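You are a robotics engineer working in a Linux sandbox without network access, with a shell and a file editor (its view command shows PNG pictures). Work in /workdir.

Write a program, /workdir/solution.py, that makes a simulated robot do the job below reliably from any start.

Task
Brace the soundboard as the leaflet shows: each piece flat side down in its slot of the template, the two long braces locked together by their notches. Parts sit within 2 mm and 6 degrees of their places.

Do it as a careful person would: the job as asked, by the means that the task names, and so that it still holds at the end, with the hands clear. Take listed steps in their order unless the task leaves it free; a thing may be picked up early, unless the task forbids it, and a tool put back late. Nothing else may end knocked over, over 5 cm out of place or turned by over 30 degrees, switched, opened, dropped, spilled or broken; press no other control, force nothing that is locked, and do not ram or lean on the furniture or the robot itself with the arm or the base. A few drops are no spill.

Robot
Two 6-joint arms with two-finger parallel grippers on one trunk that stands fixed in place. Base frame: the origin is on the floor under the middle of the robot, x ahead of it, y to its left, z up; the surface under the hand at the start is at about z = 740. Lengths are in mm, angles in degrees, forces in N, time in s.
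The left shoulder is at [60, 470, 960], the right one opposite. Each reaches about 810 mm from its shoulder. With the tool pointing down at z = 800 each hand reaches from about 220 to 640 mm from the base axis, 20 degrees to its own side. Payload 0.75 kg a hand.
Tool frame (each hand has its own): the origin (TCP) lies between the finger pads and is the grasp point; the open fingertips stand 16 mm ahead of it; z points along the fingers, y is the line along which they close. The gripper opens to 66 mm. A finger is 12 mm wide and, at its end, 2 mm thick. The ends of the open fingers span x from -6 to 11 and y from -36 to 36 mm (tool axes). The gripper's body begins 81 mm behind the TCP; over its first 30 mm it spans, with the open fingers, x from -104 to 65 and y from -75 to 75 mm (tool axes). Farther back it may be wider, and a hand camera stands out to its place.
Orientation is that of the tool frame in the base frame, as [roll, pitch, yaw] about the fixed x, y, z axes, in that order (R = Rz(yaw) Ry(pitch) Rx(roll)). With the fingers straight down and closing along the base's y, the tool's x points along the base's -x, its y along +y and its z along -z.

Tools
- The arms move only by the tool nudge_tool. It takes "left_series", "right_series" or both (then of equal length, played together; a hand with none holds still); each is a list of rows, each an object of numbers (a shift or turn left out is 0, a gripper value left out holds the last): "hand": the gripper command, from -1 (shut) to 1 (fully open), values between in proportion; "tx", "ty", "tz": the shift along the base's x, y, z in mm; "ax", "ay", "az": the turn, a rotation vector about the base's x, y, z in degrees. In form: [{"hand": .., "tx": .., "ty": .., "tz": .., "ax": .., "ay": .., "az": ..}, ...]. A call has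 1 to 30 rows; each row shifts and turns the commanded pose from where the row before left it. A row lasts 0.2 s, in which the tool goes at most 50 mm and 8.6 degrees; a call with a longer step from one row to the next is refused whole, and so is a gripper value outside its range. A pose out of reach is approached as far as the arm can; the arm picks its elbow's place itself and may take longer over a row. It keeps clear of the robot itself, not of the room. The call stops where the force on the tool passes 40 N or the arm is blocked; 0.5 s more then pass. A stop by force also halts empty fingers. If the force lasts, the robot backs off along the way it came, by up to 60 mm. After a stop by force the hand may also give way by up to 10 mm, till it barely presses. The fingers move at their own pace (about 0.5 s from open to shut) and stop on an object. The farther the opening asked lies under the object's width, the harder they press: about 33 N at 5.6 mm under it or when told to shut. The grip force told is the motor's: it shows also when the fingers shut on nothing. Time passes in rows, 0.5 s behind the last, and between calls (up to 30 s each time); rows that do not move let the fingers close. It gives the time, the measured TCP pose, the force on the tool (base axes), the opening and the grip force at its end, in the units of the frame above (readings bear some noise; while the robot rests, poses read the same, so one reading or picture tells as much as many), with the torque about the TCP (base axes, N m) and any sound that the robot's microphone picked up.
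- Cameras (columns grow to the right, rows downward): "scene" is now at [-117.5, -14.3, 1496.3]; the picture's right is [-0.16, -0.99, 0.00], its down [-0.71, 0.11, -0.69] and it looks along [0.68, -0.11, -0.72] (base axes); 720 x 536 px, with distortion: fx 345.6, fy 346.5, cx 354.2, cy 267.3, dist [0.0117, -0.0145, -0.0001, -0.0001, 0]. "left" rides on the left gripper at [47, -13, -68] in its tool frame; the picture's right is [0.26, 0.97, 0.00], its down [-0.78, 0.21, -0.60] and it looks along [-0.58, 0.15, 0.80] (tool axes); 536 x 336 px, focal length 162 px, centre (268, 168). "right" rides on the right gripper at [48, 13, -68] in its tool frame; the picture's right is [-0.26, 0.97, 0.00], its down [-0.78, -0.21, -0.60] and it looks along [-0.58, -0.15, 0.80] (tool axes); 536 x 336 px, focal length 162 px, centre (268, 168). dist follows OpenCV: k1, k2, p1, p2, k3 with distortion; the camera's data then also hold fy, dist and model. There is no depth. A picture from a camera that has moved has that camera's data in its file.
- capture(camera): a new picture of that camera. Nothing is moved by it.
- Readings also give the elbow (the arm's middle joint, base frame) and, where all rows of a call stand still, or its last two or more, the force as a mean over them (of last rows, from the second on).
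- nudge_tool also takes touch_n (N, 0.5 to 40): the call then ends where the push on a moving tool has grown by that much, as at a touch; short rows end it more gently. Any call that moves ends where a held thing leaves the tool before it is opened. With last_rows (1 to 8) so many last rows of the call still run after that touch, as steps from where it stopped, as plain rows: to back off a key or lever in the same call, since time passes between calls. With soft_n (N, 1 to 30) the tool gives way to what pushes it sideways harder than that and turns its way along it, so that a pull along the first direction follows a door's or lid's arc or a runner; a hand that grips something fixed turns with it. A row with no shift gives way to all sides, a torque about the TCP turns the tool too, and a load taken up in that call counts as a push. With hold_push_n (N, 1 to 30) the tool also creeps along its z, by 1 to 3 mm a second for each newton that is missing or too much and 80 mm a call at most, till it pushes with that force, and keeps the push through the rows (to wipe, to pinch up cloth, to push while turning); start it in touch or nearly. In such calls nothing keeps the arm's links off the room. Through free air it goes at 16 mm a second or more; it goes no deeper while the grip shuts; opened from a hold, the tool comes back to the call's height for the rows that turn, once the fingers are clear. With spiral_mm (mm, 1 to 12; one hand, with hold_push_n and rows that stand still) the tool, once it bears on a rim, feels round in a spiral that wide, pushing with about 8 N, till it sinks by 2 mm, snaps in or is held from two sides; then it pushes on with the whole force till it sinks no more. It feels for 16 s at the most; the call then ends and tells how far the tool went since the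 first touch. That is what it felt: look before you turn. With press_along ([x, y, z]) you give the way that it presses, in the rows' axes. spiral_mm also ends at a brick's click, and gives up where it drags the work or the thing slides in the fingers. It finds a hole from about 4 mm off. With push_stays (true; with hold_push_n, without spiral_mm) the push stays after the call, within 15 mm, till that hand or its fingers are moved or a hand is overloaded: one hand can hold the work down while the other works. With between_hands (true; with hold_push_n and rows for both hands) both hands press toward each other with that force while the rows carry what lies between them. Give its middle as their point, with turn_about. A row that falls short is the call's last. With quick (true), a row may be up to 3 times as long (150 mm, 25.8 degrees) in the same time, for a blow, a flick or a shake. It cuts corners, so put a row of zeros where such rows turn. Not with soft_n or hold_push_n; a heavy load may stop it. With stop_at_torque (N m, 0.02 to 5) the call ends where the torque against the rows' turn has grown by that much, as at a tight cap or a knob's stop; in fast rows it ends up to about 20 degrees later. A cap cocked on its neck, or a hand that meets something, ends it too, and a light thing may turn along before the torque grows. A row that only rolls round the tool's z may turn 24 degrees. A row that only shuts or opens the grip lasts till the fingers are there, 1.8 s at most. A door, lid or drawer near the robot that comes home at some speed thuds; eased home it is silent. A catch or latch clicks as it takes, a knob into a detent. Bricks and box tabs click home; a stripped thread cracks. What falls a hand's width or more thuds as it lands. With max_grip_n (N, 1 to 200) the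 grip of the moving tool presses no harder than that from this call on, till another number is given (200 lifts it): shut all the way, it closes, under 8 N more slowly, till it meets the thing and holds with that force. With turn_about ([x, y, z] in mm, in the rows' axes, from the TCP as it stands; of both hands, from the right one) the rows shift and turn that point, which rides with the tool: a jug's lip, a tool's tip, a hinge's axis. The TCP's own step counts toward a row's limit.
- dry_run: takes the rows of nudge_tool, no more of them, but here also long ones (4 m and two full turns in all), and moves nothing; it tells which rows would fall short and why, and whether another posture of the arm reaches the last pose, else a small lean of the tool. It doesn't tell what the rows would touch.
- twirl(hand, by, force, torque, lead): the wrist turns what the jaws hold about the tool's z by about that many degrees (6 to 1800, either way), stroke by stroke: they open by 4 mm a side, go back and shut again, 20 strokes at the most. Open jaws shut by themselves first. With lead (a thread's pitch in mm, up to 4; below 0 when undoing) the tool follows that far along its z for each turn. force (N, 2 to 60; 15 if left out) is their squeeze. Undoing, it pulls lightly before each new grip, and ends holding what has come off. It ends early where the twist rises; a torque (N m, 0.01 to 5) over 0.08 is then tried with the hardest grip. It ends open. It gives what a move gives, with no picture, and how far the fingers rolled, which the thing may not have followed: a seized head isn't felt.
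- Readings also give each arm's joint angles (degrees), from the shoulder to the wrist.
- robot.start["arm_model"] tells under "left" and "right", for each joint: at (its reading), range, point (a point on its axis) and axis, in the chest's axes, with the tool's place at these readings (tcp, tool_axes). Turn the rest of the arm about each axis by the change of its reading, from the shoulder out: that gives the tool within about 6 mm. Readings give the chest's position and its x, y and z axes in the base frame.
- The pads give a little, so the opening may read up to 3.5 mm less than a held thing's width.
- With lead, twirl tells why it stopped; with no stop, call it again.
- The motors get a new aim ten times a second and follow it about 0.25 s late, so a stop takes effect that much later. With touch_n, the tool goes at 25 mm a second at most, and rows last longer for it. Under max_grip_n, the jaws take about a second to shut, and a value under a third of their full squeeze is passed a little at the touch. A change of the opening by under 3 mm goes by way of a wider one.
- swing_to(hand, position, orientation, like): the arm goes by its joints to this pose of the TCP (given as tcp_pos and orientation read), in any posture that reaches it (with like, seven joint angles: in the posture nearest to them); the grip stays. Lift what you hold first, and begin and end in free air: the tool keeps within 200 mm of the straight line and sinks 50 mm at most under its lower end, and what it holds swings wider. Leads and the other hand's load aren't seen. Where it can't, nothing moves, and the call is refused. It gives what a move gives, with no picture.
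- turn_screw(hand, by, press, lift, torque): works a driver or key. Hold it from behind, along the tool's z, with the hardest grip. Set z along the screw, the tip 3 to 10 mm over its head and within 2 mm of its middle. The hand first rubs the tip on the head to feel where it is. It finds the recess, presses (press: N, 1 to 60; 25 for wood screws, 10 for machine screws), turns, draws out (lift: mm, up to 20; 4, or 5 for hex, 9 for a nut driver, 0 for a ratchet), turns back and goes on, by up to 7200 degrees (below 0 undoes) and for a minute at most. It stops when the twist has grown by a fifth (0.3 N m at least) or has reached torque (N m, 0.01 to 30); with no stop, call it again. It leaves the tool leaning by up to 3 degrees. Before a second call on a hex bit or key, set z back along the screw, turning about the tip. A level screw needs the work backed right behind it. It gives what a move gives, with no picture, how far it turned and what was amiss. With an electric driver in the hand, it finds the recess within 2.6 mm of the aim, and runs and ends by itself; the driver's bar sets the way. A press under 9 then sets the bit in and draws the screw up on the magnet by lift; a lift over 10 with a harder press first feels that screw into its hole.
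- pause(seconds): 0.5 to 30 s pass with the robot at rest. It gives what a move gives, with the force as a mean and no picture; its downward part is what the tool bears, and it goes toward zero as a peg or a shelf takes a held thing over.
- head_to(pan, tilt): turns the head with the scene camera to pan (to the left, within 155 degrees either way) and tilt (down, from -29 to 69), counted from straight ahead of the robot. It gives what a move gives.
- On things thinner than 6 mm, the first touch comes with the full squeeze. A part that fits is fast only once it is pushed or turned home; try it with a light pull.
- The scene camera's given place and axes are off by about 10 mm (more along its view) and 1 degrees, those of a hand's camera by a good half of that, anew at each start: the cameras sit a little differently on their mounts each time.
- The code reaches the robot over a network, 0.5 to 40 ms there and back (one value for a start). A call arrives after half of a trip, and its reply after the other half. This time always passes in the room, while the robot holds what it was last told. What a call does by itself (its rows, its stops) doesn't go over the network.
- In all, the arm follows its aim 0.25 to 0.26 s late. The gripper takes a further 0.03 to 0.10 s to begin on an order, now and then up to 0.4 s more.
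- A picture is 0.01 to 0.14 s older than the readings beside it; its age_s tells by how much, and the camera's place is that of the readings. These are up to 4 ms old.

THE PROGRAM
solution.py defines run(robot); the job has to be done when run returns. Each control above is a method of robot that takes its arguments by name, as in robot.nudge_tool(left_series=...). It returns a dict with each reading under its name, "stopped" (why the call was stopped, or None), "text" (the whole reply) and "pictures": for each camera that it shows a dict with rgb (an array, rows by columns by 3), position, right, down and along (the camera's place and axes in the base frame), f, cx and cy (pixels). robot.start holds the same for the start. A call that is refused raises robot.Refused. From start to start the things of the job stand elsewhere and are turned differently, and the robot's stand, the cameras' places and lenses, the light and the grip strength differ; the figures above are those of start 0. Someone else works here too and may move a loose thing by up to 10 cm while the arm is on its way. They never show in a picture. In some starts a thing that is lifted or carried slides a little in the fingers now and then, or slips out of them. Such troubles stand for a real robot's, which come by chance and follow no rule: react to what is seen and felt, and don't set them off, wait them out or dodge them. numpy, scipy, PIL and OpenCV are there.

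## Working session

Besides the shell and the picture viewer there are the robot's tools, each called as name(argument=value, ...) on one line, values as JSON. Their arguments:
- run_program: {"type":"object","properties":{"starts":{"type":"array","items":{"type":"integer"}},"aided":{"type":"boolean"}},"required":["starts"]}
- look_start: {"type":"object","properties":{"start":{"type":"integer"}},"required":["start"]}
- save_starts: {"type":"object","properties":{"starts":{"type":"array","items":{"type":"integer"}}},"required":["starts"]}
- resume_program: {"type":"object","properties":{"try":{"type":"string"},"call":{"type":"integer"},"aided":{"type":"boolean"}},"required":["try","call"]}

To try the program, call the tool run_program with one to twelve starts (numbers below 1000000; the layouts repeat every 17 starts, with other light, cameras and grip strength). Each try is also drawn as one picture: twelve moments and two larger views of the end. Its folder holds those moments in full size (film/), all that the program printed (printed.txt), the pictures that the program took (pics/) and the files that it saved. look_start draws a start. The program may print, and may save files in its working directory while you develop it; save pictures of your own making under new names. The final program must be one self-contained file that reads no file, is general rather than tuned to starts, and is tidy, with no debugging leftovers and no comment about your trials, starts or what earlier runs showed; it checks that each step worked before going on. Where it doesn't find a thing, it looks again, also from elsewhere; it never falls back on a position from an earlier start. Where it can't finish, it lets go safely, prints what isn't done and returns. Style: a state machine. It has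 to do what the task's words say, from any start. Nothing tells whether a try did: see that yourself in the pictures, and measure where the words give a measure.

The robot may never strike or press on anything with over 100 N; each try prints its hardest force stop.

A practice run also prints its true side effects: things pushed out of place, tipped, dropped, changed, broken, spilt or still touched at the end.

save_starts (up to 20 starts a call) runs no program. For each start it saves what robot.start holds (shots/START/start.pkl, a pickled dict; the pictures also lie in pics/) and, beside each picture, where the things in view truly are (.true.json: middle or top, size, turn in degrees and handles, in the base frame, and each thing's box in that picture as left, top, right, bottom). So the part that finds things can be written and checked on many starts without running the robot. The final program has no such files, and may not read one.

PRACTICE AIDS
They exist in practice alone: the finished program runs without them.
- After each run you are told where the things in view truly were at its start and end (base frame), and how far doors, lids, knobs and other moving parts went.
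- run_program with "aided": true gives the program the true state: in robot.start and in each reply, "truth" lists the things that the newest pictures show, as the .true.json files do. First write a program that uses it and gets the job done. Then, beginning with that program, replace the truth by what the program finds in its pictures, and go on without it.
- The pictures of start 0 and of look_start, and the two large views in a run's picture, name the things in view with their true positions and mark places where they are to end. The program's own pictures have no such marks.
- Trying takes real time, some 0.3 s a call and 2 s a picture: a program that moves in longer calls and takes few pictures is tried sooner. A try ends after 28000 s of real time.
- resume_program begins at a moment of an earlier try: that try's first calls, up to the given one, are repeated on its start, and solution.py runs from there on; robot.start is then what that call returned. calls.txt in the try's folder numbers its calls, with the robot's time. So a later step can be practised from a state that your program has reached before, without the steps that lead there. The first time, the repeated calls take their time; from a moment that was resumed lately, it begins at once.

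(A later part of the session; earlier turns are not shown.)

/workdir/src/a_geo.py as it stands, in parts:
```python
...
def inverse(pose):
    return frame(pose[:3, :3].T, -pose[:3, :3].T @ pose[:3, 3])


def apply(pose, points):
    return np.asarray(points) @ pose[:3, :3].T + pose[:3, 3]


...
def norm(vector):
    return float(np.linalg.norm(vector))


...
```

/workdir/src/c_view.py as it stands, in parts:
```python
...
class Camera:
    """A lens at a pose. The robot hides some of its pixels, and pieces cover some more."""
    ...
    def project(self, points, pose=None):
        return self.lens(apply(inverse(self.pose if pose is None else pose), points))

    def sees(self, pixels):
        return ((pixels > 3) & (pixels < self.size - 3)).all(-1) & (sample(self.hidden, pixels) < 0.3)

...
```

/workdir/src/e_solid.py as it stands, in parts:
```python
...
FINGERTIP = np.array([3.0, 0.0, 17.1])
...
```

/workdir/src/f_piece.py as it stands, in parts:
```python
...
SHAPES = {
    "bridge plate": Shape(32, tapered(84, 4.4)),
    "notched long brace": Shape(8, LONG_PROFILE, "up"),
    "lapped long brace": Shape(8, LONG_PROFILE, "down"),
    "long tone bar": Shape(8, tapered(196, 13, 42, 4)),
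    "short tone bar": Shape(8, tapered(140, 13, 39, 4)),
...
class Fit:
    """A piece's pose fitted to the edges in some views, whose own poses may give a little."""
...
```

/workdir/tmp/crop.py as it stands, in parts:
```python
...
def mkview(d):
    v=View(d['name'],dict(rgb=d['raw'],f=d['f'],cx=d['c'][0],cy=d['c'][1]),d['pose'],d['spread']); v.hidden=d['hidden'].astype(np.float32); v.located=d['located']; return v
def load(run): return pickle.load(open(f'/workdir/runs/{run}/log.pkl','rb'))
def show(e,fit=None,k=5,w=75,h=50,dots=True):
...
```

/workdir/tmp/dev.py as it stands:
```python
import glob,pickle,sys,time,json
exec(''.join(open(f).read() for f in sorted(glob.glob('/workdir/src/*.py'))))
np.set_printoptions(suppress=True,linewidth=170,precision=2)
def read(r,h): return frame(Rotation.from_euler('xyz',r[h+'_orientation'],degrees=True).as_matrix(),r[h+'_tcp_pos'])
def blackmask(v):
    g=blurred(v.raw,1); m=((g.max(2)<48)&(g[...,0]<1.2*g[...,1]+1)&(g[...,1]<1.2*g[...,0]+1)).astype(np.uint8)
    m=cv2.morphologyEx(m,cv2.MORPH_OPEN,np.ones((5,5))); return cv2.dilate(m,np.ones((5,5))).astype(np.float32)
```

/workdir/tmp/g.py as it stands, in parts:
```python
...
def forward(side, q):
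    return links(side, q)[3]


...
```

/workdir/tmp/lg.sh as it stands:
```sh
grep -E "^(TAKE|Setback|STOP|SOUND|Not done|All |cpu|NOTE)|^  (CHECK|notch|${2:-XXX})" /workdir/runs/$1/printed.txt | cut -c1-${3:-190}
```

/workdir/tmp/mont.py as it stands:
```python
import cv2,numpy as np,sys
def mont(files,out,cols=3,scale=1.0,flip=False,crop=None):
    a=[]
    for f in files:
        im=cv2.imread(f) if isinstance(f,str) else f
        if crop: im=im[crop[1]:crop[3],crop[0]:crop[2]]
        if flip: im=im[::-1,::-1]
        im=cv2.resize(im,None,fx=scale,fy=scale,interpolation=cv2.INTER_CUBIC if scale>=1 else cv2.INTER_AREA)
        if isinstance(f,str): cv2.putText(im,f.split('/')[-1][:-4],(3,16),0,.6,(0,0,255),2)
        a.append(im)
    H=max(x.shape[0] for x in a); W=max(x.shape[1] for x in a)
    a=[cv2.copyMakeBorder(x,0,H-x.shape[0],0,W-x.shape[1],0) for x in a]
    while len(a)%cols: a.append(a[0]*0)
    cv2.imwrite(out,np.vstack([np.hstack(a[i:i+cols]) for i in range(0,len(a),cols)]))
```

run_program(starts=[0,3])

```text
start 0: the program ran to its end; ended at 101 s after 94 calls; force stops 0; side effects: none; picture: runs/014_start0/film.png
truly, at the start (base frame, mm): notched long brace middle [539.0, 185.0, 748.0], turned -7.0 degrees; lapped long brace middle [576.0, 250.0, 748.0], turned 177.0 degrees; thick cross bar middle [444.0, -362.0, 748.0], turned -4.0 degrees; long tone bar middle [509.0, 359.0, 746.0], turned -13.0 degrees; short tone bar middle [390.0, 303.0, 746.0], turned 2.0 degrees; finger brace middle [667.0, -399.0, 745.0], turned 130.0 degrees; finger brace middle [588.0, -372.0, 745.0], turned -75.0 degrees; finger brace middle [525.0, -488.0, 745.0], turned -170.0 degrees; finger brace middle [630.0, -508.0, 745.0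], turned 44.0 degrees; bridge plate middle [452.0, -444.0, 748.0], turned -99.0 degrees; flat neck brace middle [381.0, -496.0, 757.0], turned -16.0 degrees; ribbed rest middle [390.0, -466.0, 747.0], turned -106.0 degrees
truly, at the end (base frame, mm): notched long brace middle [539.0, 185.0, 748.0], turned -7.0 degrees; lapped long brace middle [576.0, 250.0, 748.0], turned 177.0 degrees; thick cross bar middle [444.0, -362.0, 748.0], turned -4.0 degrees; long tone bar middle [509.0, 359.0, 746.0], turned -13.0 degrees; short tone bar middle [390.0, 303.0, 746.0], turned 2.0 degrees; finger brace middle [667.0, -399.0, 745.0], turned 130.0 degrees; finger brace middle [588.0, -372.0, 745.0], turned -75.0 degrees; finger brace middle [525.0, -488.0, 745.0], turned -170.0 degrees; finger brace middle [630.0, -508.0, 745.0], turned 44.0 degrees; bridge plate middle [452.0, -444.0, 748.0], turned -99.0 degrees; flat neck brace middle [381.0, -496.0, 757.0], turned -16.0 degrees; ribbed rest middle [390.0, -466.0, 747.0], turned -106.0 degrees; silver pickup middle [378.0, 718.0, 751.0], turned -90.0 degrees
clock: 6.8
left_tcp_pos: [479.8, 79.5, 848.0]
left_orientation: [179.9, 10.0, 135.0]
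left_contact_force: [-7.0, 7.3, 0.3]
left_ft_torque: [0.03, 0.08, 0.02]
left_opening: 66.2
left_grasp_force: 0.0
le
clock: 25.0
left_tcp_pos: [408.0, 402.1, 852.4]
left_orientation: [180.0, -8.7, -159.6]
left_contact_force: [6.4, -1.4, -1.0]
left_ft_torque: [-0.04, 0.0, -0.05]
left_opening: 66.2
left_grasp_force: 0
clock: 44.0
left_tcp_pos: [596.2, 7.4, 854.7]
left_orientation: [-180.0, 34.6, 135.1]
left_contact_force: [-12.1, 9.4, 0.0]
left_ft_torque: [-0.05, -0.08, 0.08]
left_opening: 66.2
left_grasp_force: 0.
clock: 66.1
left_tcp_pos: [273.2, 454.3, 1050.8]
left_orientation: [-179.7, 1.0, 179.5]
left_contact_force: [3.6, -0.7, 1.5]
left_ft_torque: [0.02, -0.06, -0.04]
left_opening: 66.2
left_grasp_force: 0
clock: 85.6
left_tcp_pos: [271.8, 454.7, 1050.0]
left_orientation: [-179.7, 0.8, 179.7]
left_contact_force: [1.5, 0.7, -0.4]
left_ft_torque: [0.04, -0.02, -0.02]
left_opening: 66.2
left_grasp_force: 0

start 3: the program ran to its end; ended at 101 s after 94 calls; force stops 0; side effects: none; picture: runs/014_start3/film.png
truly, at the start (base frame, mm): notched long brace middle [508.0, 188.0, 748.0], turned 4.0 degrees; lapped long brace middle [500.0, 228.0, 748.0], turned 178.0 degrees; thick cross bar middle [467.0, -369.0, 748.0], turned 9.0 degrees; long tone bar middle [536.0, 292.0, 746.0], turned 2.0 degrees; short tone bar middle [392.0, 405.0, 746.0], turned 147.0 degrees; finger brace middle [709.0, -324.0, 745.0], turned 76.0 degrees; finger brace middle [651.0, -389.0, 745.0], turned 147.0 degrees; finger brace middle [653.0, -480.0, 745.0], turned -135.0 degrees; finger brace middle [604.0, -556.0, 745.0], turned 166.0 degrees; bridge plate middle [560.0, -474.0, 742.0], turned 179.0 degrees; flat neck brace middle [396.0, -493.0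, 757.0], turned 11.0 degrees; ribbed rest middle [391.0, -463.0, 747.0], turned -79.0 degrees
truly, at the end (base frame, mm): notched long brace middle [508.0, 188.0, 748.0], turned 4.0 degrees; lapped long brace middle [500.0, 228.0, 748.0], turned 178.0 degrees; thick cross bar middle [467.0, -369.0, 748.0], turned 9.0 degrees; long tone bar middle [536.0, 292.0, 746.0], turned 2.0 degrees; short tone bar middle [392.0, 405.0, 746.0], turned 147.0 degrees; finger brace middle [709.0, -324.0, 745.0], turned 76.0 degrees; finger brace middle [651.0, -389.0, 745.0], turned 147.0 degrees; finger brace middle [653.0, -480.0, 745.0], turned -135.0 degrees; bridge plate middle [560.0, -474.0, 742.0], turned 179.0 degrees; flat neck brace middle [396.0, -493.0, 757.0], turned 11.0 degrees; ribbed rest middle [391.0, -463.0, 747.0], turned -79.0 degrees; silver pickup middle [378.0, 718.0, 751.0], turned -90.0 degrees
clock: 6.6
left_tcp_pos: [480.9, 80.5, 848.1]
left_orientation: [179.8, 9.9, 135.0]
left_contact_force: [-5.9, 6.5, 0.7]
left_ft_torque: [0.06, 0.05, 0.11]
left_opening: 66.2
left_grasp_force: 0.0
lef
clock: 24.8
left_tcp_pos: [407.5, 401.3, 852.0]
left_orientation: [-179.8, -8.9, -159.8]
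left_contact_force: [6.7, -1.7, -2.5]
left_ft_torque: [0.01, 0.05, -0.13]
left_opening: 66.2
left_grasp_force: 
clock: 43.8
left_tcp_pos: [595.7, 5.5, 854.6]
left_orientation: [-179.8, 34.6, 135.0]
left_contact_force: [-11.8, 9.0, 0.3]
left_ft_torque: [-0.03, -0.04, 0.06]
left_opening: 66.2
left_grasp_force: 0.
clock: 65.9
left_tcp_pos: [273.3, 453.8, 1050.4]
left_orientation: [179.9, 0.8, 179.7]
left_contact_force: [3.8, -1.7, 2.2]
left_ft_torque: [0.04, -0.07, 0.05]
left_opening: 66.2
left_grasp_force: 0.1
clock: 85.5
left_tcp_pos: [271.9, 454.7, 1049.2]
left_orientation: [180.0, 0.6, 179.8]
left_contact_force: [1.5, -0.7, -0.3]
left_ft_torque: [0.01, 0.01, 0.0]
left_opening: 66.2
left_grasp_force: 0.0
```

```bash
cd /workdir; cat > tmp/t23.py <<'E'
exec(open('tmp/dev.py').read())
np.set_printoptions(precision=2, suppress=True, linewidth=220)
for run in ('014_start0','014_start3'):
  L=pickle.load(open(f'runs/{run}/log.pkl','rb'))
  for k in range(5):
    R=L[14*k:14*k+14]; side=R[0][0]
    S=np.array([l[2] for l in R]); G=np.array([l[3] for l in R]); A=np.array([l[4] for l in R]); Q=np.array([l[5] for l in R])
    best=np.zeros((3,6)); P=np.zeros_like(Q)
    for j in range(6):
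        b,d=np.meshgrid(np.arange(-2,.5,.02),np.arange(0,1.2,.02)); b=b.ravel()[:,None]; d=d.ravel()[:,None]
        p=np.clip(S[:,j],A[:,j]-b-d,A[:,j]-b+d); e=((p-Q[:,j])**2).mean(1); i=e.argmin()
        best[:,j]=np.sqrt(e[i]),b[i,0],d[i,0]; P[:,j]=p[i]
    tip=lambda q: apply(forward(side,q),FINGERTIP)
    E=np.array([np.r_[tip(q)-tip(p)] for p,q in zip(P,Q)])
    print(side,R[0][1],'rms',best[0],'bias',best[1],'band',best[2],'tip sd',E.std(0),'dt %.1f'%np.mean([l[7] for l in R]))
E
python tmp/t23.py
```

```text
left (480, 80, 830) rms [0.09 0.1  0.21 0.11 0.19 0.12] bias [ 0.   -1.38 -0.54 -0.02 -0.06  0.02] band [0.2  0.86 0.6  0.14 0.24 0.28] tip sd [0.66 0.57 0.44] dt 0.8
left (400, 400, 830) rms [0.08 0.09 0.12 0.16 0.13 0.17] bias [-0.06 -0.92 -0.38  0.1  -0.04 -0.06] band [0.28 0.6  0.56 0.1  0.16 0.36] tip sd [0.36 0.34 0.33] dt 0.8
left (600, 0, 840) rms [0.08 0.18 0.37 0.17 0.29 0.18] bias [ 0.02 -1.6  -0.66  0.   -0.2  -0.02] band [0.22 1.14 0.96 0.1  0.38 0.3 ] tip sd [0.62 0.68 0.51] dt 0.8
right (620, -150, 830) rms [0.07 0.06 0.17 0.19 0.18 0.29] bias [ 0.02 -1.46 -0.56 -0.12 -0.18  0.22] band [0.28 0.96 0.64 0.18 0.26 0.38] tip sd [0.39 0.82 0.67] dt 0.8
right (350, -400, 830) rms [0.08 0.07 0.09 0.15 0.15 0.25] bias [-0.02 -0.72 -0.48  0.02  0.08  0.  ] band [0.26 0.56 0.54 0.1  0.08 0.32] tip sd [0.54 0.4  0.5 ] dt 0.8
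left (480, 80, 830) rms [0.08 0.12 0.23 0.16 0.23 0.19] bias [-0.02 -1.4  -0.56  0.02 -0.06  0.  ] band [0.34 0.88 0.58 0.12 0.18 0.22] tip sd [0.44 0.37 0.23] dt 0.8
left (400, 400, 830) rms [0.07 0.08 0.13 0.08 0.16 0.25] bias [ 0.   -0.96 -0.44  0.02  0.   -0.04] band [0.4  0.72 0.54 0.14 0.12 0.44] tip sd [0.4  0.36 0.44] dt 0.8
left (600, 0, 840) rms [0.07 0.23 0.5  0.16 0.37 0.22] bias [ 0.04 -1.54 -0.72 -0.02 -0.12  0.02] band [0.36 1.08 0.84 0.16 0.3  0.26] tip sd [0.54 0.56 0.74] dt 0.8
right (620, -150, 830) rms [0.06 0.11 0.22 0.28 0.23 0.32] bias [-0.02 -1.46 -0.6  -0.06 -0.18  0.06] band [0.34 0.96 0.58 0.12 0.14 0.22] tip sd [0.51 0.55 0.82] dt 0.8
right (350, -400, 830) rms [0.08 0.07 0.08 0.14 0.14 0.18] bias [ 0.   -0.72 -0.46  0.02  0.02  0.02] band [0.34 0.56 0.58 0.06 0.14 0.16] tip sd [0.58 0.27 0.37] dt 0.8
```

```bash
cd /workdir
cat crop.py 2>/dev/null | head -0; cat tmp/crop.py; ls runs/012_start0 | head -20; bash tmp/lg.sh 012_start0 "grasp|seen|hover|corner|flat" 170 | head -50
```

```text
from dev import *
from mont import mont
def mkview(d):
    v=View(d['name'],dict(rgb=d['raw'],f=d['f'],cx=d['c'][0],cy=d['c'][1]),d['pose'],d['spread']); v.hidden=d['hidden'].astype(np.float32); v.located=d['located']; return v
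def load(run): return pickle.load(open(f'/workdir/runs/{run}/log.pkl','rb'))
def show(e,fit=None,k=5,w=75,h=50,dots=True):
    V=[mkview(d) for d in e['views']]; sh=SHAPES[e['kind']]
    fit=fit or Fit(sh,V,e['expected'],e['expected'],e['spread']); out=[]
    for v in fit.views:
        px=v.project(apply(fit.pose,sh.points)); c=np.clip(np.median(px,0),[w,h],v.size-[w,h]).astype(int); o=c-[w,h]
        im=cv2.resize(np.uint8(v.raw[o[1]:o[1]+2*h,o[0]:o[0]+2*w,::-1]),None,fx=k,fy=k,interpolation=cv2.INTER_CUBIC)
        if dots:
          for p in (px-o)*k: cv2.circle(im,(int(p[0]),int(p[1])),1,(255,0,0),-1)
        out.append(im[::-1,::-1].copy())
    return out
if __name__=='__main__':
    L=load(sys.argv[1]); mont(sum([show(L[int(i)-1]) for i in sys.argv[2:]],[]),'v.png',cols=2)
calls.txt
film
film.png
fit001.jpg
fit002.jpg
fit003.jpg
fit004.jpg
fit005.jpg
fit006.jpg
fit007.jpg
fit008.jpg
fit009.jpg
fit010.jpg
fit011.jpg
fit012.jpg
fit013.jpg
fit014.jpg
fit015.jpg
fit016.jpg
fit017.jpg
TAKE bridge plate [ 453.4 -453.   746.5] yaw 80 tilt 0 right along 0 heading 0 pitch 20 askew [0. 0. 0.] -> bridge plate lean 0 call 51 t 173.2 cpu 31 wall 220
STOP 60 nudge_tool stopped in row 3 (right hand): the force on the tool passed its limit at 42 N (the readings are from after the stop); the commanded pose is now the mea
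Setback: the right arm was stopped: clock: 195.5
TAKE bridge plate [ 453.6 -452.6  746. ] yaw 80 tilt 0 right along 12 heading 180 pitch 10 askew [0. 0. 0.] -> bridge plate lean 0 call 77 t 247.9 cpu 35 wall 297
  grasp    [ 0.06  2.26 -4.4  -0.5   0.17  0.11] F [-6.6 -0.8 33.4] open 46.2 call 91
Setback: the fingers missed the bridge plate
TAKE bridge plate [ 479.1 -459.7  746.4] yaw 59 tilt 0 right along -12 heading 0 pitch 20 askew [0. 0. 0.] -> bridge plate lean 0 call 111 t 337.4 cpu 42 wall 383
STOP 122 nudge_tool stopped in row 3 (right hand): the force on the tool passed its limit at 42 N (the readings are from after the stop); the commanded pose is now the me
Setback: the right arm was stopped: clock: 362.3
TAKE bridge plate [ 480.5 -459.1  746.4] yaw 60 tilt 0 right along 24 heading 180 pitch 10 askew [0. 0. 0.] -> bridge plate lean 0 call 140 t 416.4 cpu 46 wall 462
  grasp    [ 0.02 -0.34 -0.07  0.09  0.03 -0.03] F [ 5.   1.2 -2.2] open 44.7 call 150
  hover    [-0.32 -1.28 16.39 -2.19 14.21  0.01] F [ 1.9  2.1 -2.5] open 30.9 call 164
  corner   [ 0.04 -1.13 10.2  -2.91 14.5  -0.37] F [6.1 9.8 5.5] open 30.9 call 165
  flat     [-0.48 -1.44  8.26  0.05 10.07 -0.47] F [-5.8 -6.8  9.1] open 30.9 call 166
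  seen     [ 0.05 -2.3   3.67 -1.77  0.14 -0.52] F [-5.2 -6.1  0.1] open 30.9 call 169
Setback: the bridge plate didn't go in
  hover    [-0.72  0.38 17.13  2.28 14.83  0.46] F [-1.8 -2.2 -2. ] open 30.9 call 182
  corner   [ 1.01 -0.87 12.73  2.1  14.94  0.19] F [ 2.1 -4.9  5.5] open 30.9 call 183
  flat     [ 0.34 -0.31 10.   -0.06 10.74 -0.28] F [-4.9 -5.6 11.5] open 30.9 call 184
  seen     [ 0.92  0.69  8.77  0.14  9.87 -0.37] F [-0.6 -0.8  0. ] open 30.9 call 187
Setback: the bridge plate didn't go in
  hover    [ 0.36  0.25 11.56  1.95 -3.51 -0.31] F [ 7.7 10.5 -3.8] open 30.9 call 200
  corner   [-0.18  1.43 -0.18  2.4  -4.31 -0.16] F [-6.6 -9.6  4.4] open 30.9 call 201
  flat     [-0.28  1.9   1.28  0.04 -2.67 -0.04] F [-0.8 -0.9 11.5] open 30.9 call 202
  seen     [-0.7   1.54  3.89  0.57  1.7   0.2 ] F [ 5.5 10.1  1.2] open 30.9 call 205
Setback: the bridge plate didn't go in
  hover    [ 1.78  1.92 10.28  2.72 -3.86 -0.09] F [ 8.3  9.2 -3.6] open 30.9 call 218
  corner   [-3.32  0.41  1.42  2.14 -3.66 -0.74] F [-0.8 -4.2  4.1] open 30.9 call 219
  flat     [-1.09 -0.27  3.1  -0.36 -2.47 -0.46] F [ 3.5  4.5 14. ] open 30.9 call 220
  seen     [-0.01  1.27  4.53 -0.88  2.05 -1.05] F [-2.3 -3.7 -1.3] open 30.9 call 223
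Setback: the bridge plate didn't go in
  hover    [-0.41  1.31 18.3   2.28 16.21  0.56] F [-4.9 -8.4  2.2] open 30.9 call 235
  corner   [ 1.24 -0.04 12.09  2.15 15.89 -0.12] F [ -2.7 -10.    5.4] open 30.9 call 236
  flat     [ 0.62  0.43  9.5   0.22 11.49 -0.52] F [-4.3 -8.   9.2] open 30.9 call 237
  seen     [ 0.36  0.72  9.97  0.06 11.86 -0.49] F [-2.3 -1.6  0.2] open 30.9 call 240
  CHECK bridge plate [0.21 0.31 0.26] [-0.18  0.22  0.16  0.03  0.12  0.12]
  notch True 1.48
  notch False 0.03
TAKE notched long brace [547.2 176.5 740.4] yaw -7 tilt 0 left along -40 heading 0 pitch 28 askew [0. 0. 0.] -> notched long brace lean 0 call 251 t 634.0 cpu 55 wall 752
  grasp    [-0.73  0.42 -0.   -0.11 -0.23 -0.35] F [ 2.9 -2.1 -1.4] open 21.4 call 261
  hover    [  2.78  -1.16   8.87 -11.73  -0.52   0.06] F [-0.2  1.2 -0.5] open 7.0 call 274
  corner   [  0.13   0.34  -0.1  -11.48  -0.2    0.02] F [-2.1 -2.9  7.5] open 7.0 call 275
  flat     [ 0.03  1.16 -0.85  0.14  0.02  0.4 ] F [-1.3  3.   9.8] open 7.0 call 276
  seen     [-0.29  0.84 -0.64 -0.18  0.03  0.14] F [-4.1  5.4 -1.5] open 7.0 call 279
  CHECK notched long brace [ 0.27  0.74 -0.41] [ 0.26  0.37 -0.71 -0.26  0.11  0.15]
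  notch True 1.28
  notch False 0.76
STOP 312 nudge_tool stopped in row 7 (right hand): the force on the tool passed its limit at 44 N (the readings are from after the stop); the commanded pose is now the me
Setback: the right arm was stopped: clock: 773.2
cpu 65 wall 926
```

```bash
cd /workdir/tmp; python - <<'E'
from crop import *
L=load('012_start0')
for i,e in enumerate(L[:8]): print(i+1,e['kind'],len(e['views']))
mont(show(L[4],k=3,w=130,h=85),'v.png',cols=2)
E
```

```text
1 bridge plate 3
2 bridge plate 3
3 bridge plate 3
4 bridge plate 3
5 bridge plate 4
6 bridge plate 3
7 bridge plate 3
8 bridge plate 3
```

View /workdir/tmp/v.png

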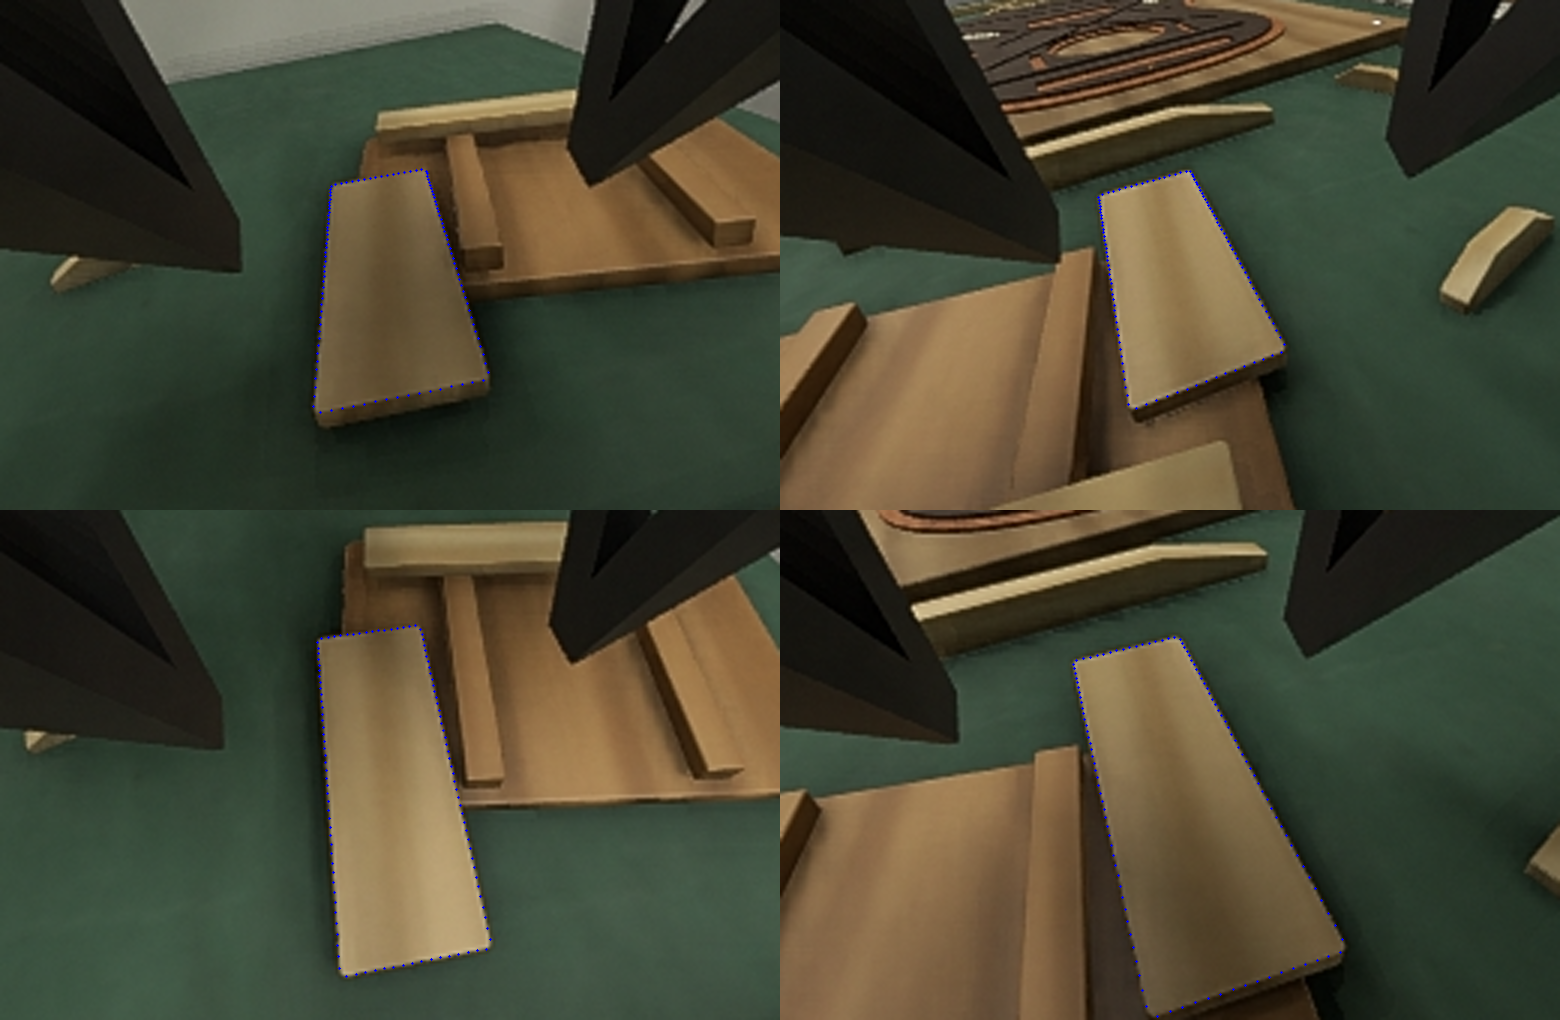

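```bash
cd /workdir/tmp; python - <<'E'
from dev import *
from mont import mont
L=pickle.load(open('/workdir/runs/009_start10/log.pkl','rb'))
print(type(L), len(L))
try:
    print([ (type(x), list(x.keys())[:8] if isinstance(x,dict) else len(x)) for x in L][:3])
except Exception as e: print(e)
for s in range(17):
    T=json.load(open(f'/workdir/shots/{s}/pics/000_scene.true.json'))
    T=T if isinstance(T,list) else T.get('things',T)
    for t in T:
        if 'plate' in t['name']: print(s,{k:v for k,v in t.items() if k not in('box','name')})
E
ls /workdir/runs/009_start10/pics | head -40
```

```text
<class 'list'> 26
[(<class 'dict'>, ['cam', 'pic', 'pose', 'T']), (<class 'dict'>, ['cam', 'pic', 'q', 'pose', 'spread', 'located', 'opening']), (<class 'dict'>, ['cam', 'pic', 'q', 'pose', 'spread', 'located', 'opening'])]
0 {'centre': [452.0, -444.0, 748.0], 'size': [84.0, 32.0, 4.0], 'yaw': -99.0, 'tilt': 0, 'foot_top_z': [746.0, 751.0]}
1 {'centre': [322.0, -411.0, 756.0], 'size': [84.0, 32.0, 4.0], 'yaw': -23.0, 'tilt': 0, 'foot_top_z': [754.0, 759.0]}
2 {'centre': [438.0, -409.0, 748.0], 'size': [84.0, 32.0, 4.0], 'yaw': -81.0, 'tilt': 0, 'foot_top_z': [746.0, 751.0]}
3 {'centre': [560.0, -474.0, 742.0], 'size': [84.0, 32.0, 4.0], 'yaw': 179.0, 'tilt': 0, 'foot_top_z': [740.0, 744.0]}
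4 {'centre': [568.0, -465.0, 742.0], 'size': [84.0, 32.0, 4.0], 'yaw': -23.0, 'tilt': 0, 'foot_top_z': [740.0, 744.0]}
5 {'centre': [403.0, -433.0, 756.0], 'size': [84.0, 32.0, 4.0], 'yaw': 155.0, 'tilt': 0, 'foot_top_z': [754.0, 759.0]}
6 {'centre': [537.0, -356.0, 752.0], 'size': [84.0, 32.0, 4.0], 'yaw': 36.0, 'tilt': 12, 'foot_top_z': [740.0, 763.0]}
7 {'centre': [320.0, -417.0, 753.0], 'size': [84.0, 32.0, 4.0], 'yaw': -104.0, 'tilt': 18, 'foot_top_z': [745.0, 761.0]}
8 {'centre': [608.0, -382.0, 742.0], 'size': [84.0, 32.0, 4.0], 'yaw': 105.0, 'tilt': 0, 'foot_top_z': [740.0, 744.0]}
9 {'centre': [449.0, -366.0, 754.0], 'size': [84.0, 32.0, 4.0], 'yaw': -128.0, 'tilt': 14, 'foot_top_z': [746.0, 762.0]}
10 {'centre': [409.0, -372.0, 753.0], 'size': [84.0, 32.0, 4.0], 'yaw': -35.0, 'tilt': 47, 'foot_top_z': [740.0, 766.0]}
11 {'centre': [551.0, -452.0, 748.0], 'size': [84.0, 32.0, 4.0], 'yaw': -89.0, 'tilt': 0, 'foot_top_z': [746.0, 751.0]}
12 {'centre': [543.0, -315.0, 752.0], 'size': [84.0, 32.0, 4.0], 'yaw': 41.0, 'tilt': 14, 'foot_top_z': [740.0, 765.0]}
13 {'centre': [538.0, -402.0, 747.0], 'size': [84.0, 32.0, 4.0], 'yaw': -19.0, 'tilt': 6, 'foot_top_z': [740.0, 753.0]}
14 {'centre': [518.0, -369.0, 753.0], 'size': [84.0, 32.0, 4.0], 'yaw': 93.0, 'tilt': 17, 'foot_top_z': [746.0, 759.0]}
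15 {'centre': [563.0, -363.0, 742.0], 'size': [84.0, 32.0, 4.0], 'yaw': 104.0, 'tilt': 0, 'foot_top_z': [740.0, 744.0]}
16 {'centre': [453.0, -415.0, 756.0], 'size': [84.0, 32.0, 4.0], 'yaw': 137.0, 'tilt': 0, 'foot_top_z': [754.0, 759.0]}
000_left.json
000_left.png
000_right.json
000_right.png
000_scene.json
000_scene.png
003_scene.json
003_scene.png
006_left.json
006_left.png
008_left.json
008_left.png
011_left.json
011_left.png
015_left.json
015_left.png
018_left.json
018_left.png
020_left.json
020_left.png
024_left.json
024_left.png
028_left.json
028_left.png
031_left.json
031_left.png
033_left.json
033_left.png
036_left.json
036_left.png
040_right.json
040_right.png
042_right.json
042_right.png
045_right.json
045_right.png
049_right.json
049_right.png
052_right.json
052_right.png
```

```bash
cd /workdir/tmp; python - <<'E'
from dev import *
from mont import mont
L=pickle.load(open('/workdir/runs/009_start10/log.pkl','rb'))
out=[]
P=np.array([409,-372,753.])
for i,e in enumerate(L):
    c=Camera(e['pic'],e['pose']); px=c.project(P); d=norm(P-c.eye)
    if c.sees(px[None])[0] and d<330 and apply(inverse(c.pose),P)[2]>0:
        w=int(90*162/d*1.1); h=w*2//3; o=np.clip(px,[w,h],c.size-[w,h]).astype(int)
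        im=np.uint8(e['pic']['rgb'])[max(o[1]-h,0):o[1]+h,max(o[0]-w,0):o[0]+w,::-1]
        out.append(cv2.resize(im,(600,400),interpolation=cv2.INTER_CUBIC)[::-1,::-1].copy()); print(i,d)
mont(out[:4],'v.png',cols=2)
E
```

```text
Traceback (most recent call last):
  File "<stdin>", line 7, in <module>
KeyError: 'pic'
```

View /workdir/tmp/v.png

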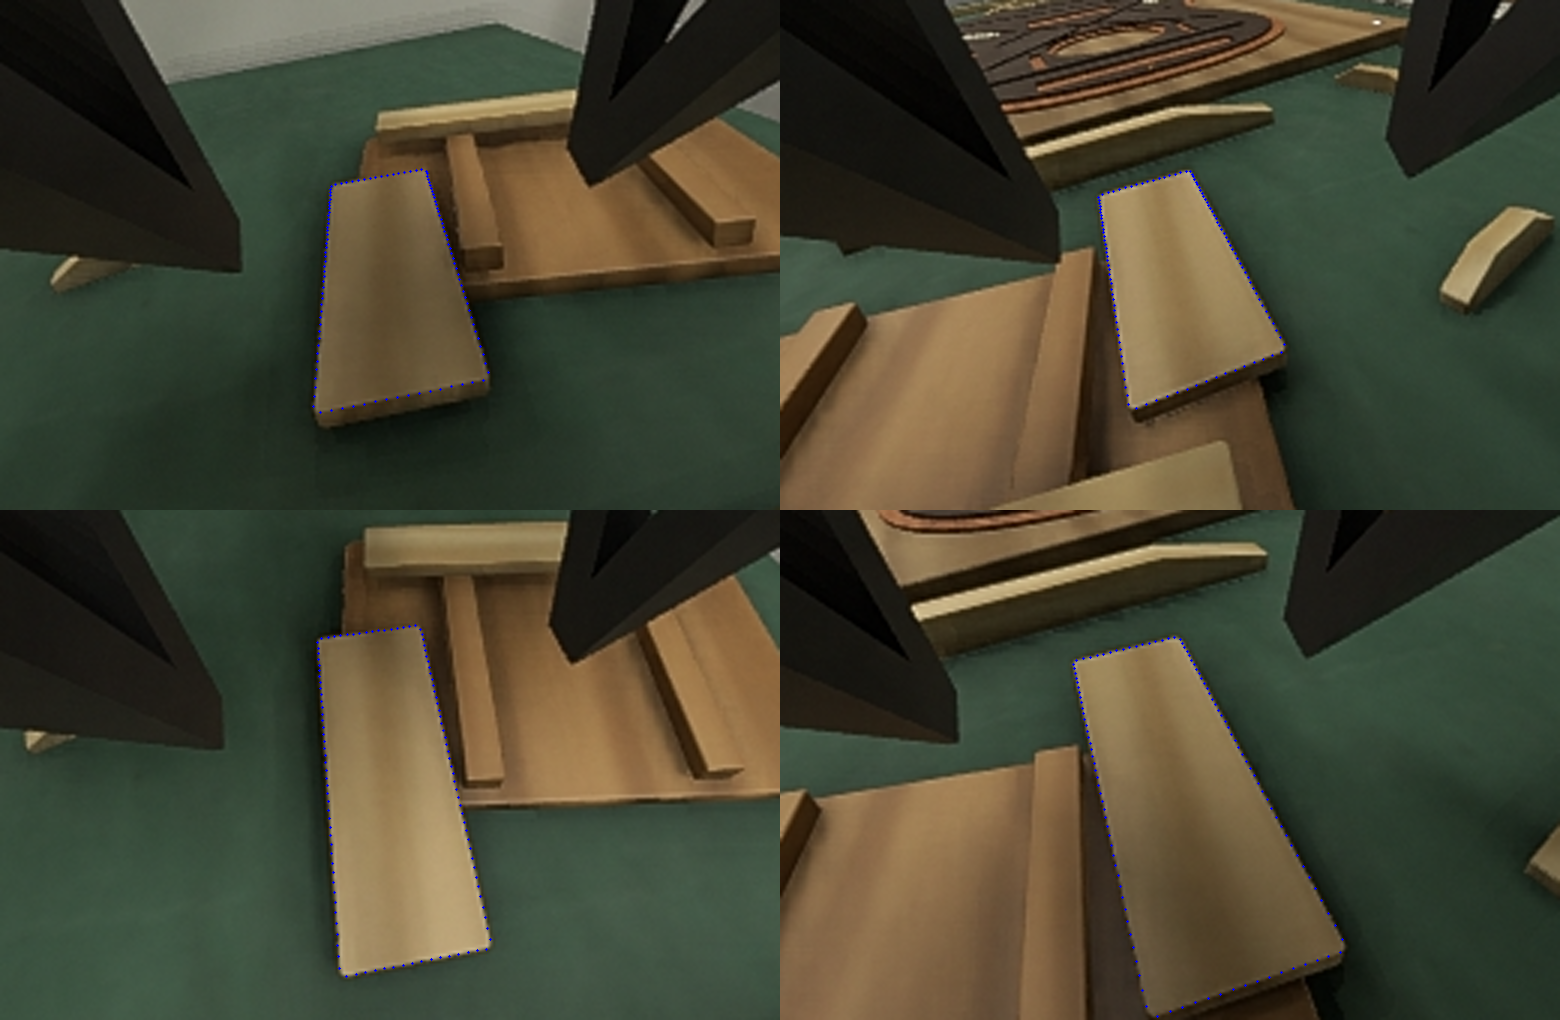

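```bash
cd /workdir/tmp; python - <<'E'
from dev import *
from mont import mont
L=pickle.load(open('/workdir/runs/009_start10/log.pkl','rb'))
out=[]
P=np.array([409,-372,753.])
for i,e in enumerate(L):
    if 'pic' not in e: continue
    c=Camera(e['pic'],e['pose']); px=c.project(P); d=norm(P-c.eye)
    if c.sees(px[None])[0] and d<330 and apply(inverse(c.pose),P)[2]>0:
        w=int(90*162/d*1.1); h=w*2//3; o=np.clip(px,[w,h],c.size-[w,h]).astype(int)
        im=np.uint8(e['pic']['rgb'])[max(o[1]-h,0):o[1]+h,max(o[0]-w,0):o[0]+w,::-1]
        out.append(cv2.resize(im,(480,320),interpolation=cv2.INTER_CUBIC)[::-1,::-1].copy()); print(i,d)
mont(out[:4],'v2.png',cols=2)
E
```

```text
19 314.9411378861544
20 219.060571333949
22 256.6986531319414
23 125.87775386456121
24 178.58784704264556
```

View /workdir/tmp/v2.png

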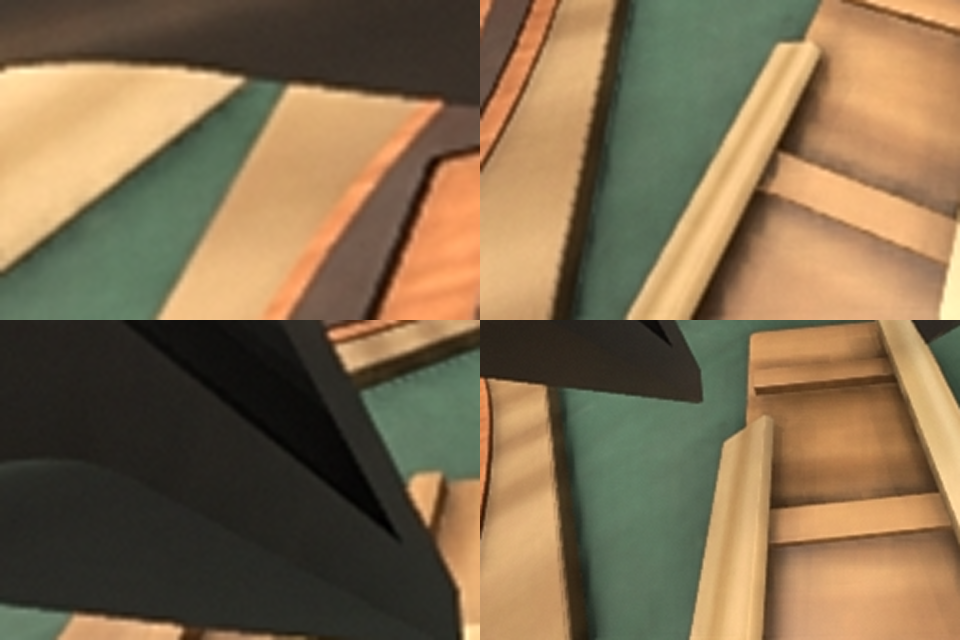

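```bash
cd /workdir/tmp; grep -B2 -A1 "notch True" ../runs/012_start{0,6,9,3}/printed.txt | cut -c1-210 | sed 's/sd \[[^]]*\]//; s/..\/runs\/012_//; s/printed.txt//'
```

```text
start0/-  fit042 notched long brace [ 1.69  0.35  0.34  0.2  -0.26 -1.29]  hits [61] [180] share 0.34 strain 3 [0]
start0/-  fit043 notched long brace [-3.47 -0.14  0.37 -0.09  0.02 -0.03]  hits [173] [173] share 1.00 strain 2 [0]
start0/:  notch True 1.48
start0/-  notch False 0.03
--
start0/-  fit050 lapped long brace [ 4.03  0.81  0.36 -0.1  -0.1   0.01]  hits [163] [163] share 1.00 strain 3 [0]
start0/-  fit051 lapped long brace [-4.86 -0.87  0.37 -0.12 -0.03  0.86]  hits [65] [168] share 0.39 strain 3 [0]
start0/:  notch True 1.28
start0/-  notch False 0.76
--
start6/-  fit017 notched long brace [-1.78 -1.26  0.4  -0.38 -0.08 -0.06]  hits [170] [170] share 1.00 strain 2 [0]
start6/-  fit018 notched long brace [ 0.99  1.39  0.42  0.39 -0.04  0.72]  hits [68] [171] share 0.40 strain 2 [0]
start6/:  notch True 0.39
start6/-  notch False 0.18
--
start6/-  fit029 lapped long brace [-2.7  -1.47  0.43 -0.38 -0.02 -0.18]  hits [193] [193] share 1.00 strain 2 [0]
start6/-  fit030 lapped long brace [ 0.93  1.35  0.44 -0.08 -0.25  0.78]  hits [71] [199] share 0.36 strain 3 [0]
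start6/:  notch True 1.0
start6/-  notch False 0.4
--
start9/-  fit011 notched long brace [-2.46 -1.39  0.31 -0.27  0.09 -0.05]  hits [125] [125] share 1.00 strain 2 [0]
start9/-  fit012 notched long brace [ 0.43  4.24 -0.28 -0.01 -0.18 -0.81]  hits [43] [131] share 0.33 strain 2 [0]
start9/:  notch True 1.3
start9/-  notch False 0.05
--
start9/-  fit027 lapped long brace [-1.72 -1.94  0.3   0.11  0.07 -0.01]  hits [131] [131] share 1.00 strain 1 [0]
start9/-  fit028 lapped long brace [ 1.42  2.89  0.08 -0.02 -0.02 -1.98]  hits [42] [134] share 0.31 strain 1 [0]
start9/:  notch True 0.02
start9/-  notch False 0.68
--
start9/-  fit031 lapped long brace [-1.13  0.18  0.21 -0.57 -0.05 -0.17]  hits [143] [143] share 1.00 strain 1 [0]
start9/-  fit032 lapped long brace [ 0.17 -0.14  0.25 -0.   -0.09  0.61]  hits [50] [143] share 0.35 strain 1 [0]
start9/:  notch True 0.09
start9/-  notch False 0.12
--
start3/-  fit043 notched long brace [12.11  1.7   0.41  0.35 -0.03  2.99]  hits [52] [135] share 0.39 strain 13 [0]
start3/-  fit044 notched long brace [-4.29 -0.78  0.21 -0.47  0.12 -0.37]  hits [146] [146] share 1.00 strain 2 [0]
start3/:  notch True 1.52
start3/-  notch False 0.08
--
start3/-  fit051 lapped long brace [ 3.69  1.43 -0.26 -0.04 -0.06  0.15]  hits [153] [153] share 1.00 strain 2 [0]
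start3/-  fit052 lapped long brace [ 5.39  1.3   0.44 -0.22 -0.04  3.83]  hits [49] [137] share 0.36 strain 5 [0]
start3/:  notch True 0.02
start3/-  notch False 1.36
--
start3/-  fit055 lapped long brace [ 0.09  0.68  0.44  0.79 -0.13  0.28]  hits [197] [197] share 1.00 strain 2 [0]
start3/-  fit056 lapped long brace [12.36  0.51 -0.02 -0.05 -0.25 -3.68]  hits [68] [169] share 0.40 strain 14 [0]
start3/:  notch True 0.04
start3/-  notch False 0.54
```

```bash
cd /workdir/tmp; python - <<'E'
from crop import *
out=[]
for run,n in (('012_start0',43),('012_start0',50),('012_start6',17),('012_start6',29),('012_start9',31),('012_start3',55)):
    e=load(run)[n-1]; V=[mkview(d) for d in e['views']]; sh=SHAPES[e['kind']]
    fit=Fit(sh,V,e['expected'],e['expected'],e['spread']); v=fit.views[0]
    c=v.project(apply(fit.pose,[26,0,8])); w,h=60,40; o=np.clip(c,[w,h],v.size-[w,h]).astype(int)-[w,h]; k=4
    im=cv2.resize(np.uint8(v.raw[o[1]:o[1]+2*h,o[0]:o[0]+2*w,::-1]),None,fx=k,fy=k,interpolation=cv2.INTER_CUBIC)
    for p in (v.project(apply(fit.pose,np.array([[26+s*4.5,y,z] for s in(1,-1) for y in(4,-4) for z in(0,16)])))-o)*k: cv2.circle(im,(int(p[0]),int(p[1])),1,(255,0,0),-1)
    im=im[::-1,::-1].copy(); cv2.putText(im,f"{run} {e['kind'][:7]} {apply(inverse(fit.pose),v.eye).round()}",(3,14),0,.5,(0,255,255),1); out.append(im)
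mont(out,'v.png',cols=3)
E
```

```text
(no output)
```

View /workdir/tmp/v.png

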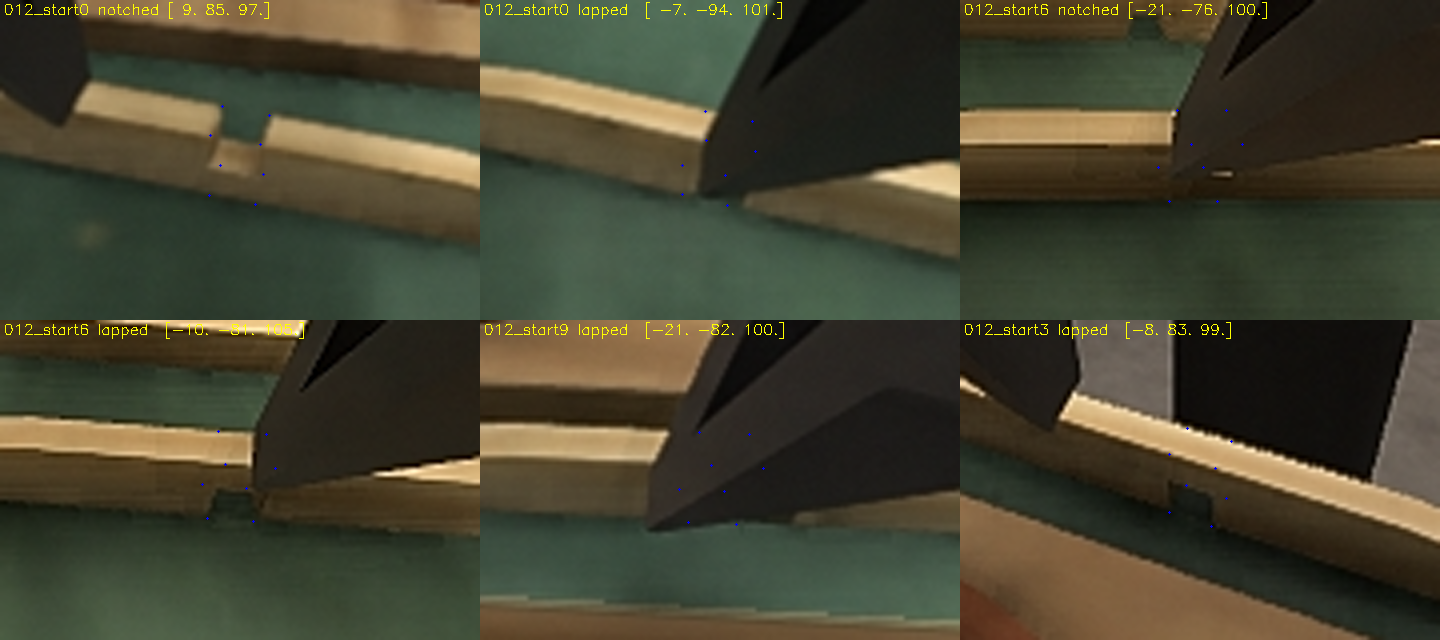

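```bash
cd /workdir; grep -nE "^(TAKE|Setback)|fit0(1[3-9]|2[0-5])|CHECK" runs/012_start9/printed.txt | sed 's/sd \[[^]]*\]//' | cut -c1-175 | head -70
```

```text
5:TAKE bridge plate [ 449.2 -371.   751.7] yaw 52 tilt 14 right along 0 heading 0 pitch 28 askew [0. 0. 0.] -> bridge plate lean 0 call 49 t 156.1 cpu 23 wall 195
17:  CHECK bridge plate [0.3  0.11 0.03] [-0.29 -0.07 -0.05 -0.06 -0.08 -0.05]
22:TAKE notched long brace [497.8 226.1 740.3] yaw -4 tilt 0 left along -20 heading 0 pitch 20 askew [0. 0. 0.] -> notched long brace lean 0 call 89 t 244.6 cpu 25 wall 304
23:  fit013 notched long brace [-1.08  1.54  0.16 -0.58 -0.06 -0.13]  hits [124, 171] [124, 172] share 1.00 strain 4 [0, 1]
25:  fit014 notched long brace [-0.14  0.1   0.47 -0.   -0.54 -0.16]  hits [39] [40] share 0.97 strain 0 [1]
26:  fit015 notched long brace [-2.6   0.2  -0.6   0.1   0.23 -0.14]  hits [39, 30] [40, 90] share 0.53 strain 3 [1, 1]
27:Setback: the notched long brace doesn't show where it should be
28:  fit016 notched long brace [-0.56  0.08  0.4   0.08 -0.76 -0.21]  hits [38] [40] share 0.95 strain 1 [1]
29:  fit017 notched long brace [-3.07  0.11 -0.39  0.25  0.13 -0.16]  hits [40, 28] [41, 89] share 0.52 strain 3 [1, 1]
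30:Setback: the notched long brace doesn't show where it should be
31:  fit018 notched long brace [ 0.06  0.1   0.42 -0.02 -0.71 -0.19]  hits [41] [41] share 1.00 strain 0 [1]
32:  fit019 notched long brace [-1.65 -0.15  0.95 -0.12  0.03 -0.1 ]  hits [40, 116] [40, 125] share 0.95 strain 3 [1, 1]
36:  fit020 notched long brace [ 0.92 -0.06 -0.07  0.08 -0.8   0.04]  hits [41] [41] share 1.00 strain 0 [1]
37:  fit021 notched long brace [ 0.03 -0.11 -0.22  0.11 -0.2   0.11]  hits [39, 88] [39, 133] share 0.74 strain 3 [1, 1]
39:Setback: the notched long brace didn't go in
40:  fit022 notched long brace [ 1.27 -0.    0.02  0.09 -0.86 -0.29]  hits [40] [41] share 0.98 strain 1 [1]
41:  fit023 notched long brace [ 0.64 -0.1   0.5  -0.29  0.09  0.03]  hits [40, 96] [40, 119] share 0.86 strain 2 [1, 1]
45:  fit024 notched long brace [ 1.59 -0.24 -0.77  0.17 -0.37 -0.03]  hits [41] [41] share 1.00 strain 1 [1]
46:  fit025 notched long brace [ 0.19 -0.53  0.25  0.32  0.05  0.03]  hits [40, 92] [40, 130] share 0.78 strain 6 [1, 1]
49:  CHECK notched long brace [1.02 0.35 0.58] [-1.02 -0.26  0.23 -0.46  0.12 -0.04]
54:TAKE lapped long brace [490.7 264.7 740.3] yaw -0 tilt 0 left along 0 heading 0 pitch 0 askew [0. 0. 0.] -> [314.  10. 740.] lean 0 call 152 t 392.7 cpu 32 wall 506
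63:TAKE lapped long brace [315.7  10.7 740.5] yaw -90 tilt 0 right along 0 heading 180 pitch 10 askew [0. 0. 0.] -> lapped long brace lean 0 call 178 t 447.2 cpu 34 wall 569
77:  CHECK lapped long brace [ 0.14  1.   -0.22] [ 0.13 -0.45 -0.32 -0.29  0.03  0.22]
79:TAKE long tone bar [424.7 312.  740.5] yaw 167 tilt 0 left along 0 heading 180 pitch 10 askew [0. 0. 0.] -> long tone bar lean 0 call 219 t 532.4 cpu 37 wall 674
91:  CHECK long tone bar [ 0.56  0.1  -0.43] [ 0.56  0.07 -0.59 -0.45 -0.08  0.02]
93:TAKE short tone bar [632.8 391.6 740. ] yaw 38 tilt 1 left along 0 heading 0 pitch 10 askew [0. 0. 0.] -> short tone bar lean 0 call 258 t 610.7 cpu 40 wall 762
105:  CHECK short tone bar [ 0.52  1.   -0.09] [-0.51 -0.76 -0.2  -0.64  0.05 -0.19]
107:TAKE finger brace [ 654.6 -410.6  739.9] yaw 143 tilt 1 right along 0 heading 180 pitch 10 askew [0. 0. 0.] -> far lower finger brace lean -14 call 297 t 691.1 cpu 45 wall
119:  CHECK far lower finger brace [0.85 0.66 1.71] [ 0.71  0.17  0.11  1.29 -3.96  1.29]
120:Setback: the finger brace isn't seated
122:TAKE finger brace [ 514.8 -451.1  740. ] yaw 168 tilt 0 right along 0 heading 180 pitch 0 askew [0. 0. 0.] -> [ 313. -150.  740.] lean 0 call 339 t 766.2 cpu 49 wall 941
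128:TAKE finger brace [ 312.8 -150.2  740.2] yaw -90 tilt 0 left along 0 heading 0 pitch 41 askew [0. 0. 0.] -> far lower finger brace lean 0 call 367 t 816.4 cpu 51 wall 988
139:Setback: the finger brace didn't go in
148:Setback: the finger brace didn't go in
157:Setback: the finger brace didn't go in
166:Setback: the finger brace didn't go in
175:Setback: the finger brace didn't go in
178:Setback: the left arm can't reach there
179:Setback: the left arm finds no way
180:Setback: the left arm finds no way
181:Setback: the left arm finds no way
182:Setback: the left arm finds no way
```

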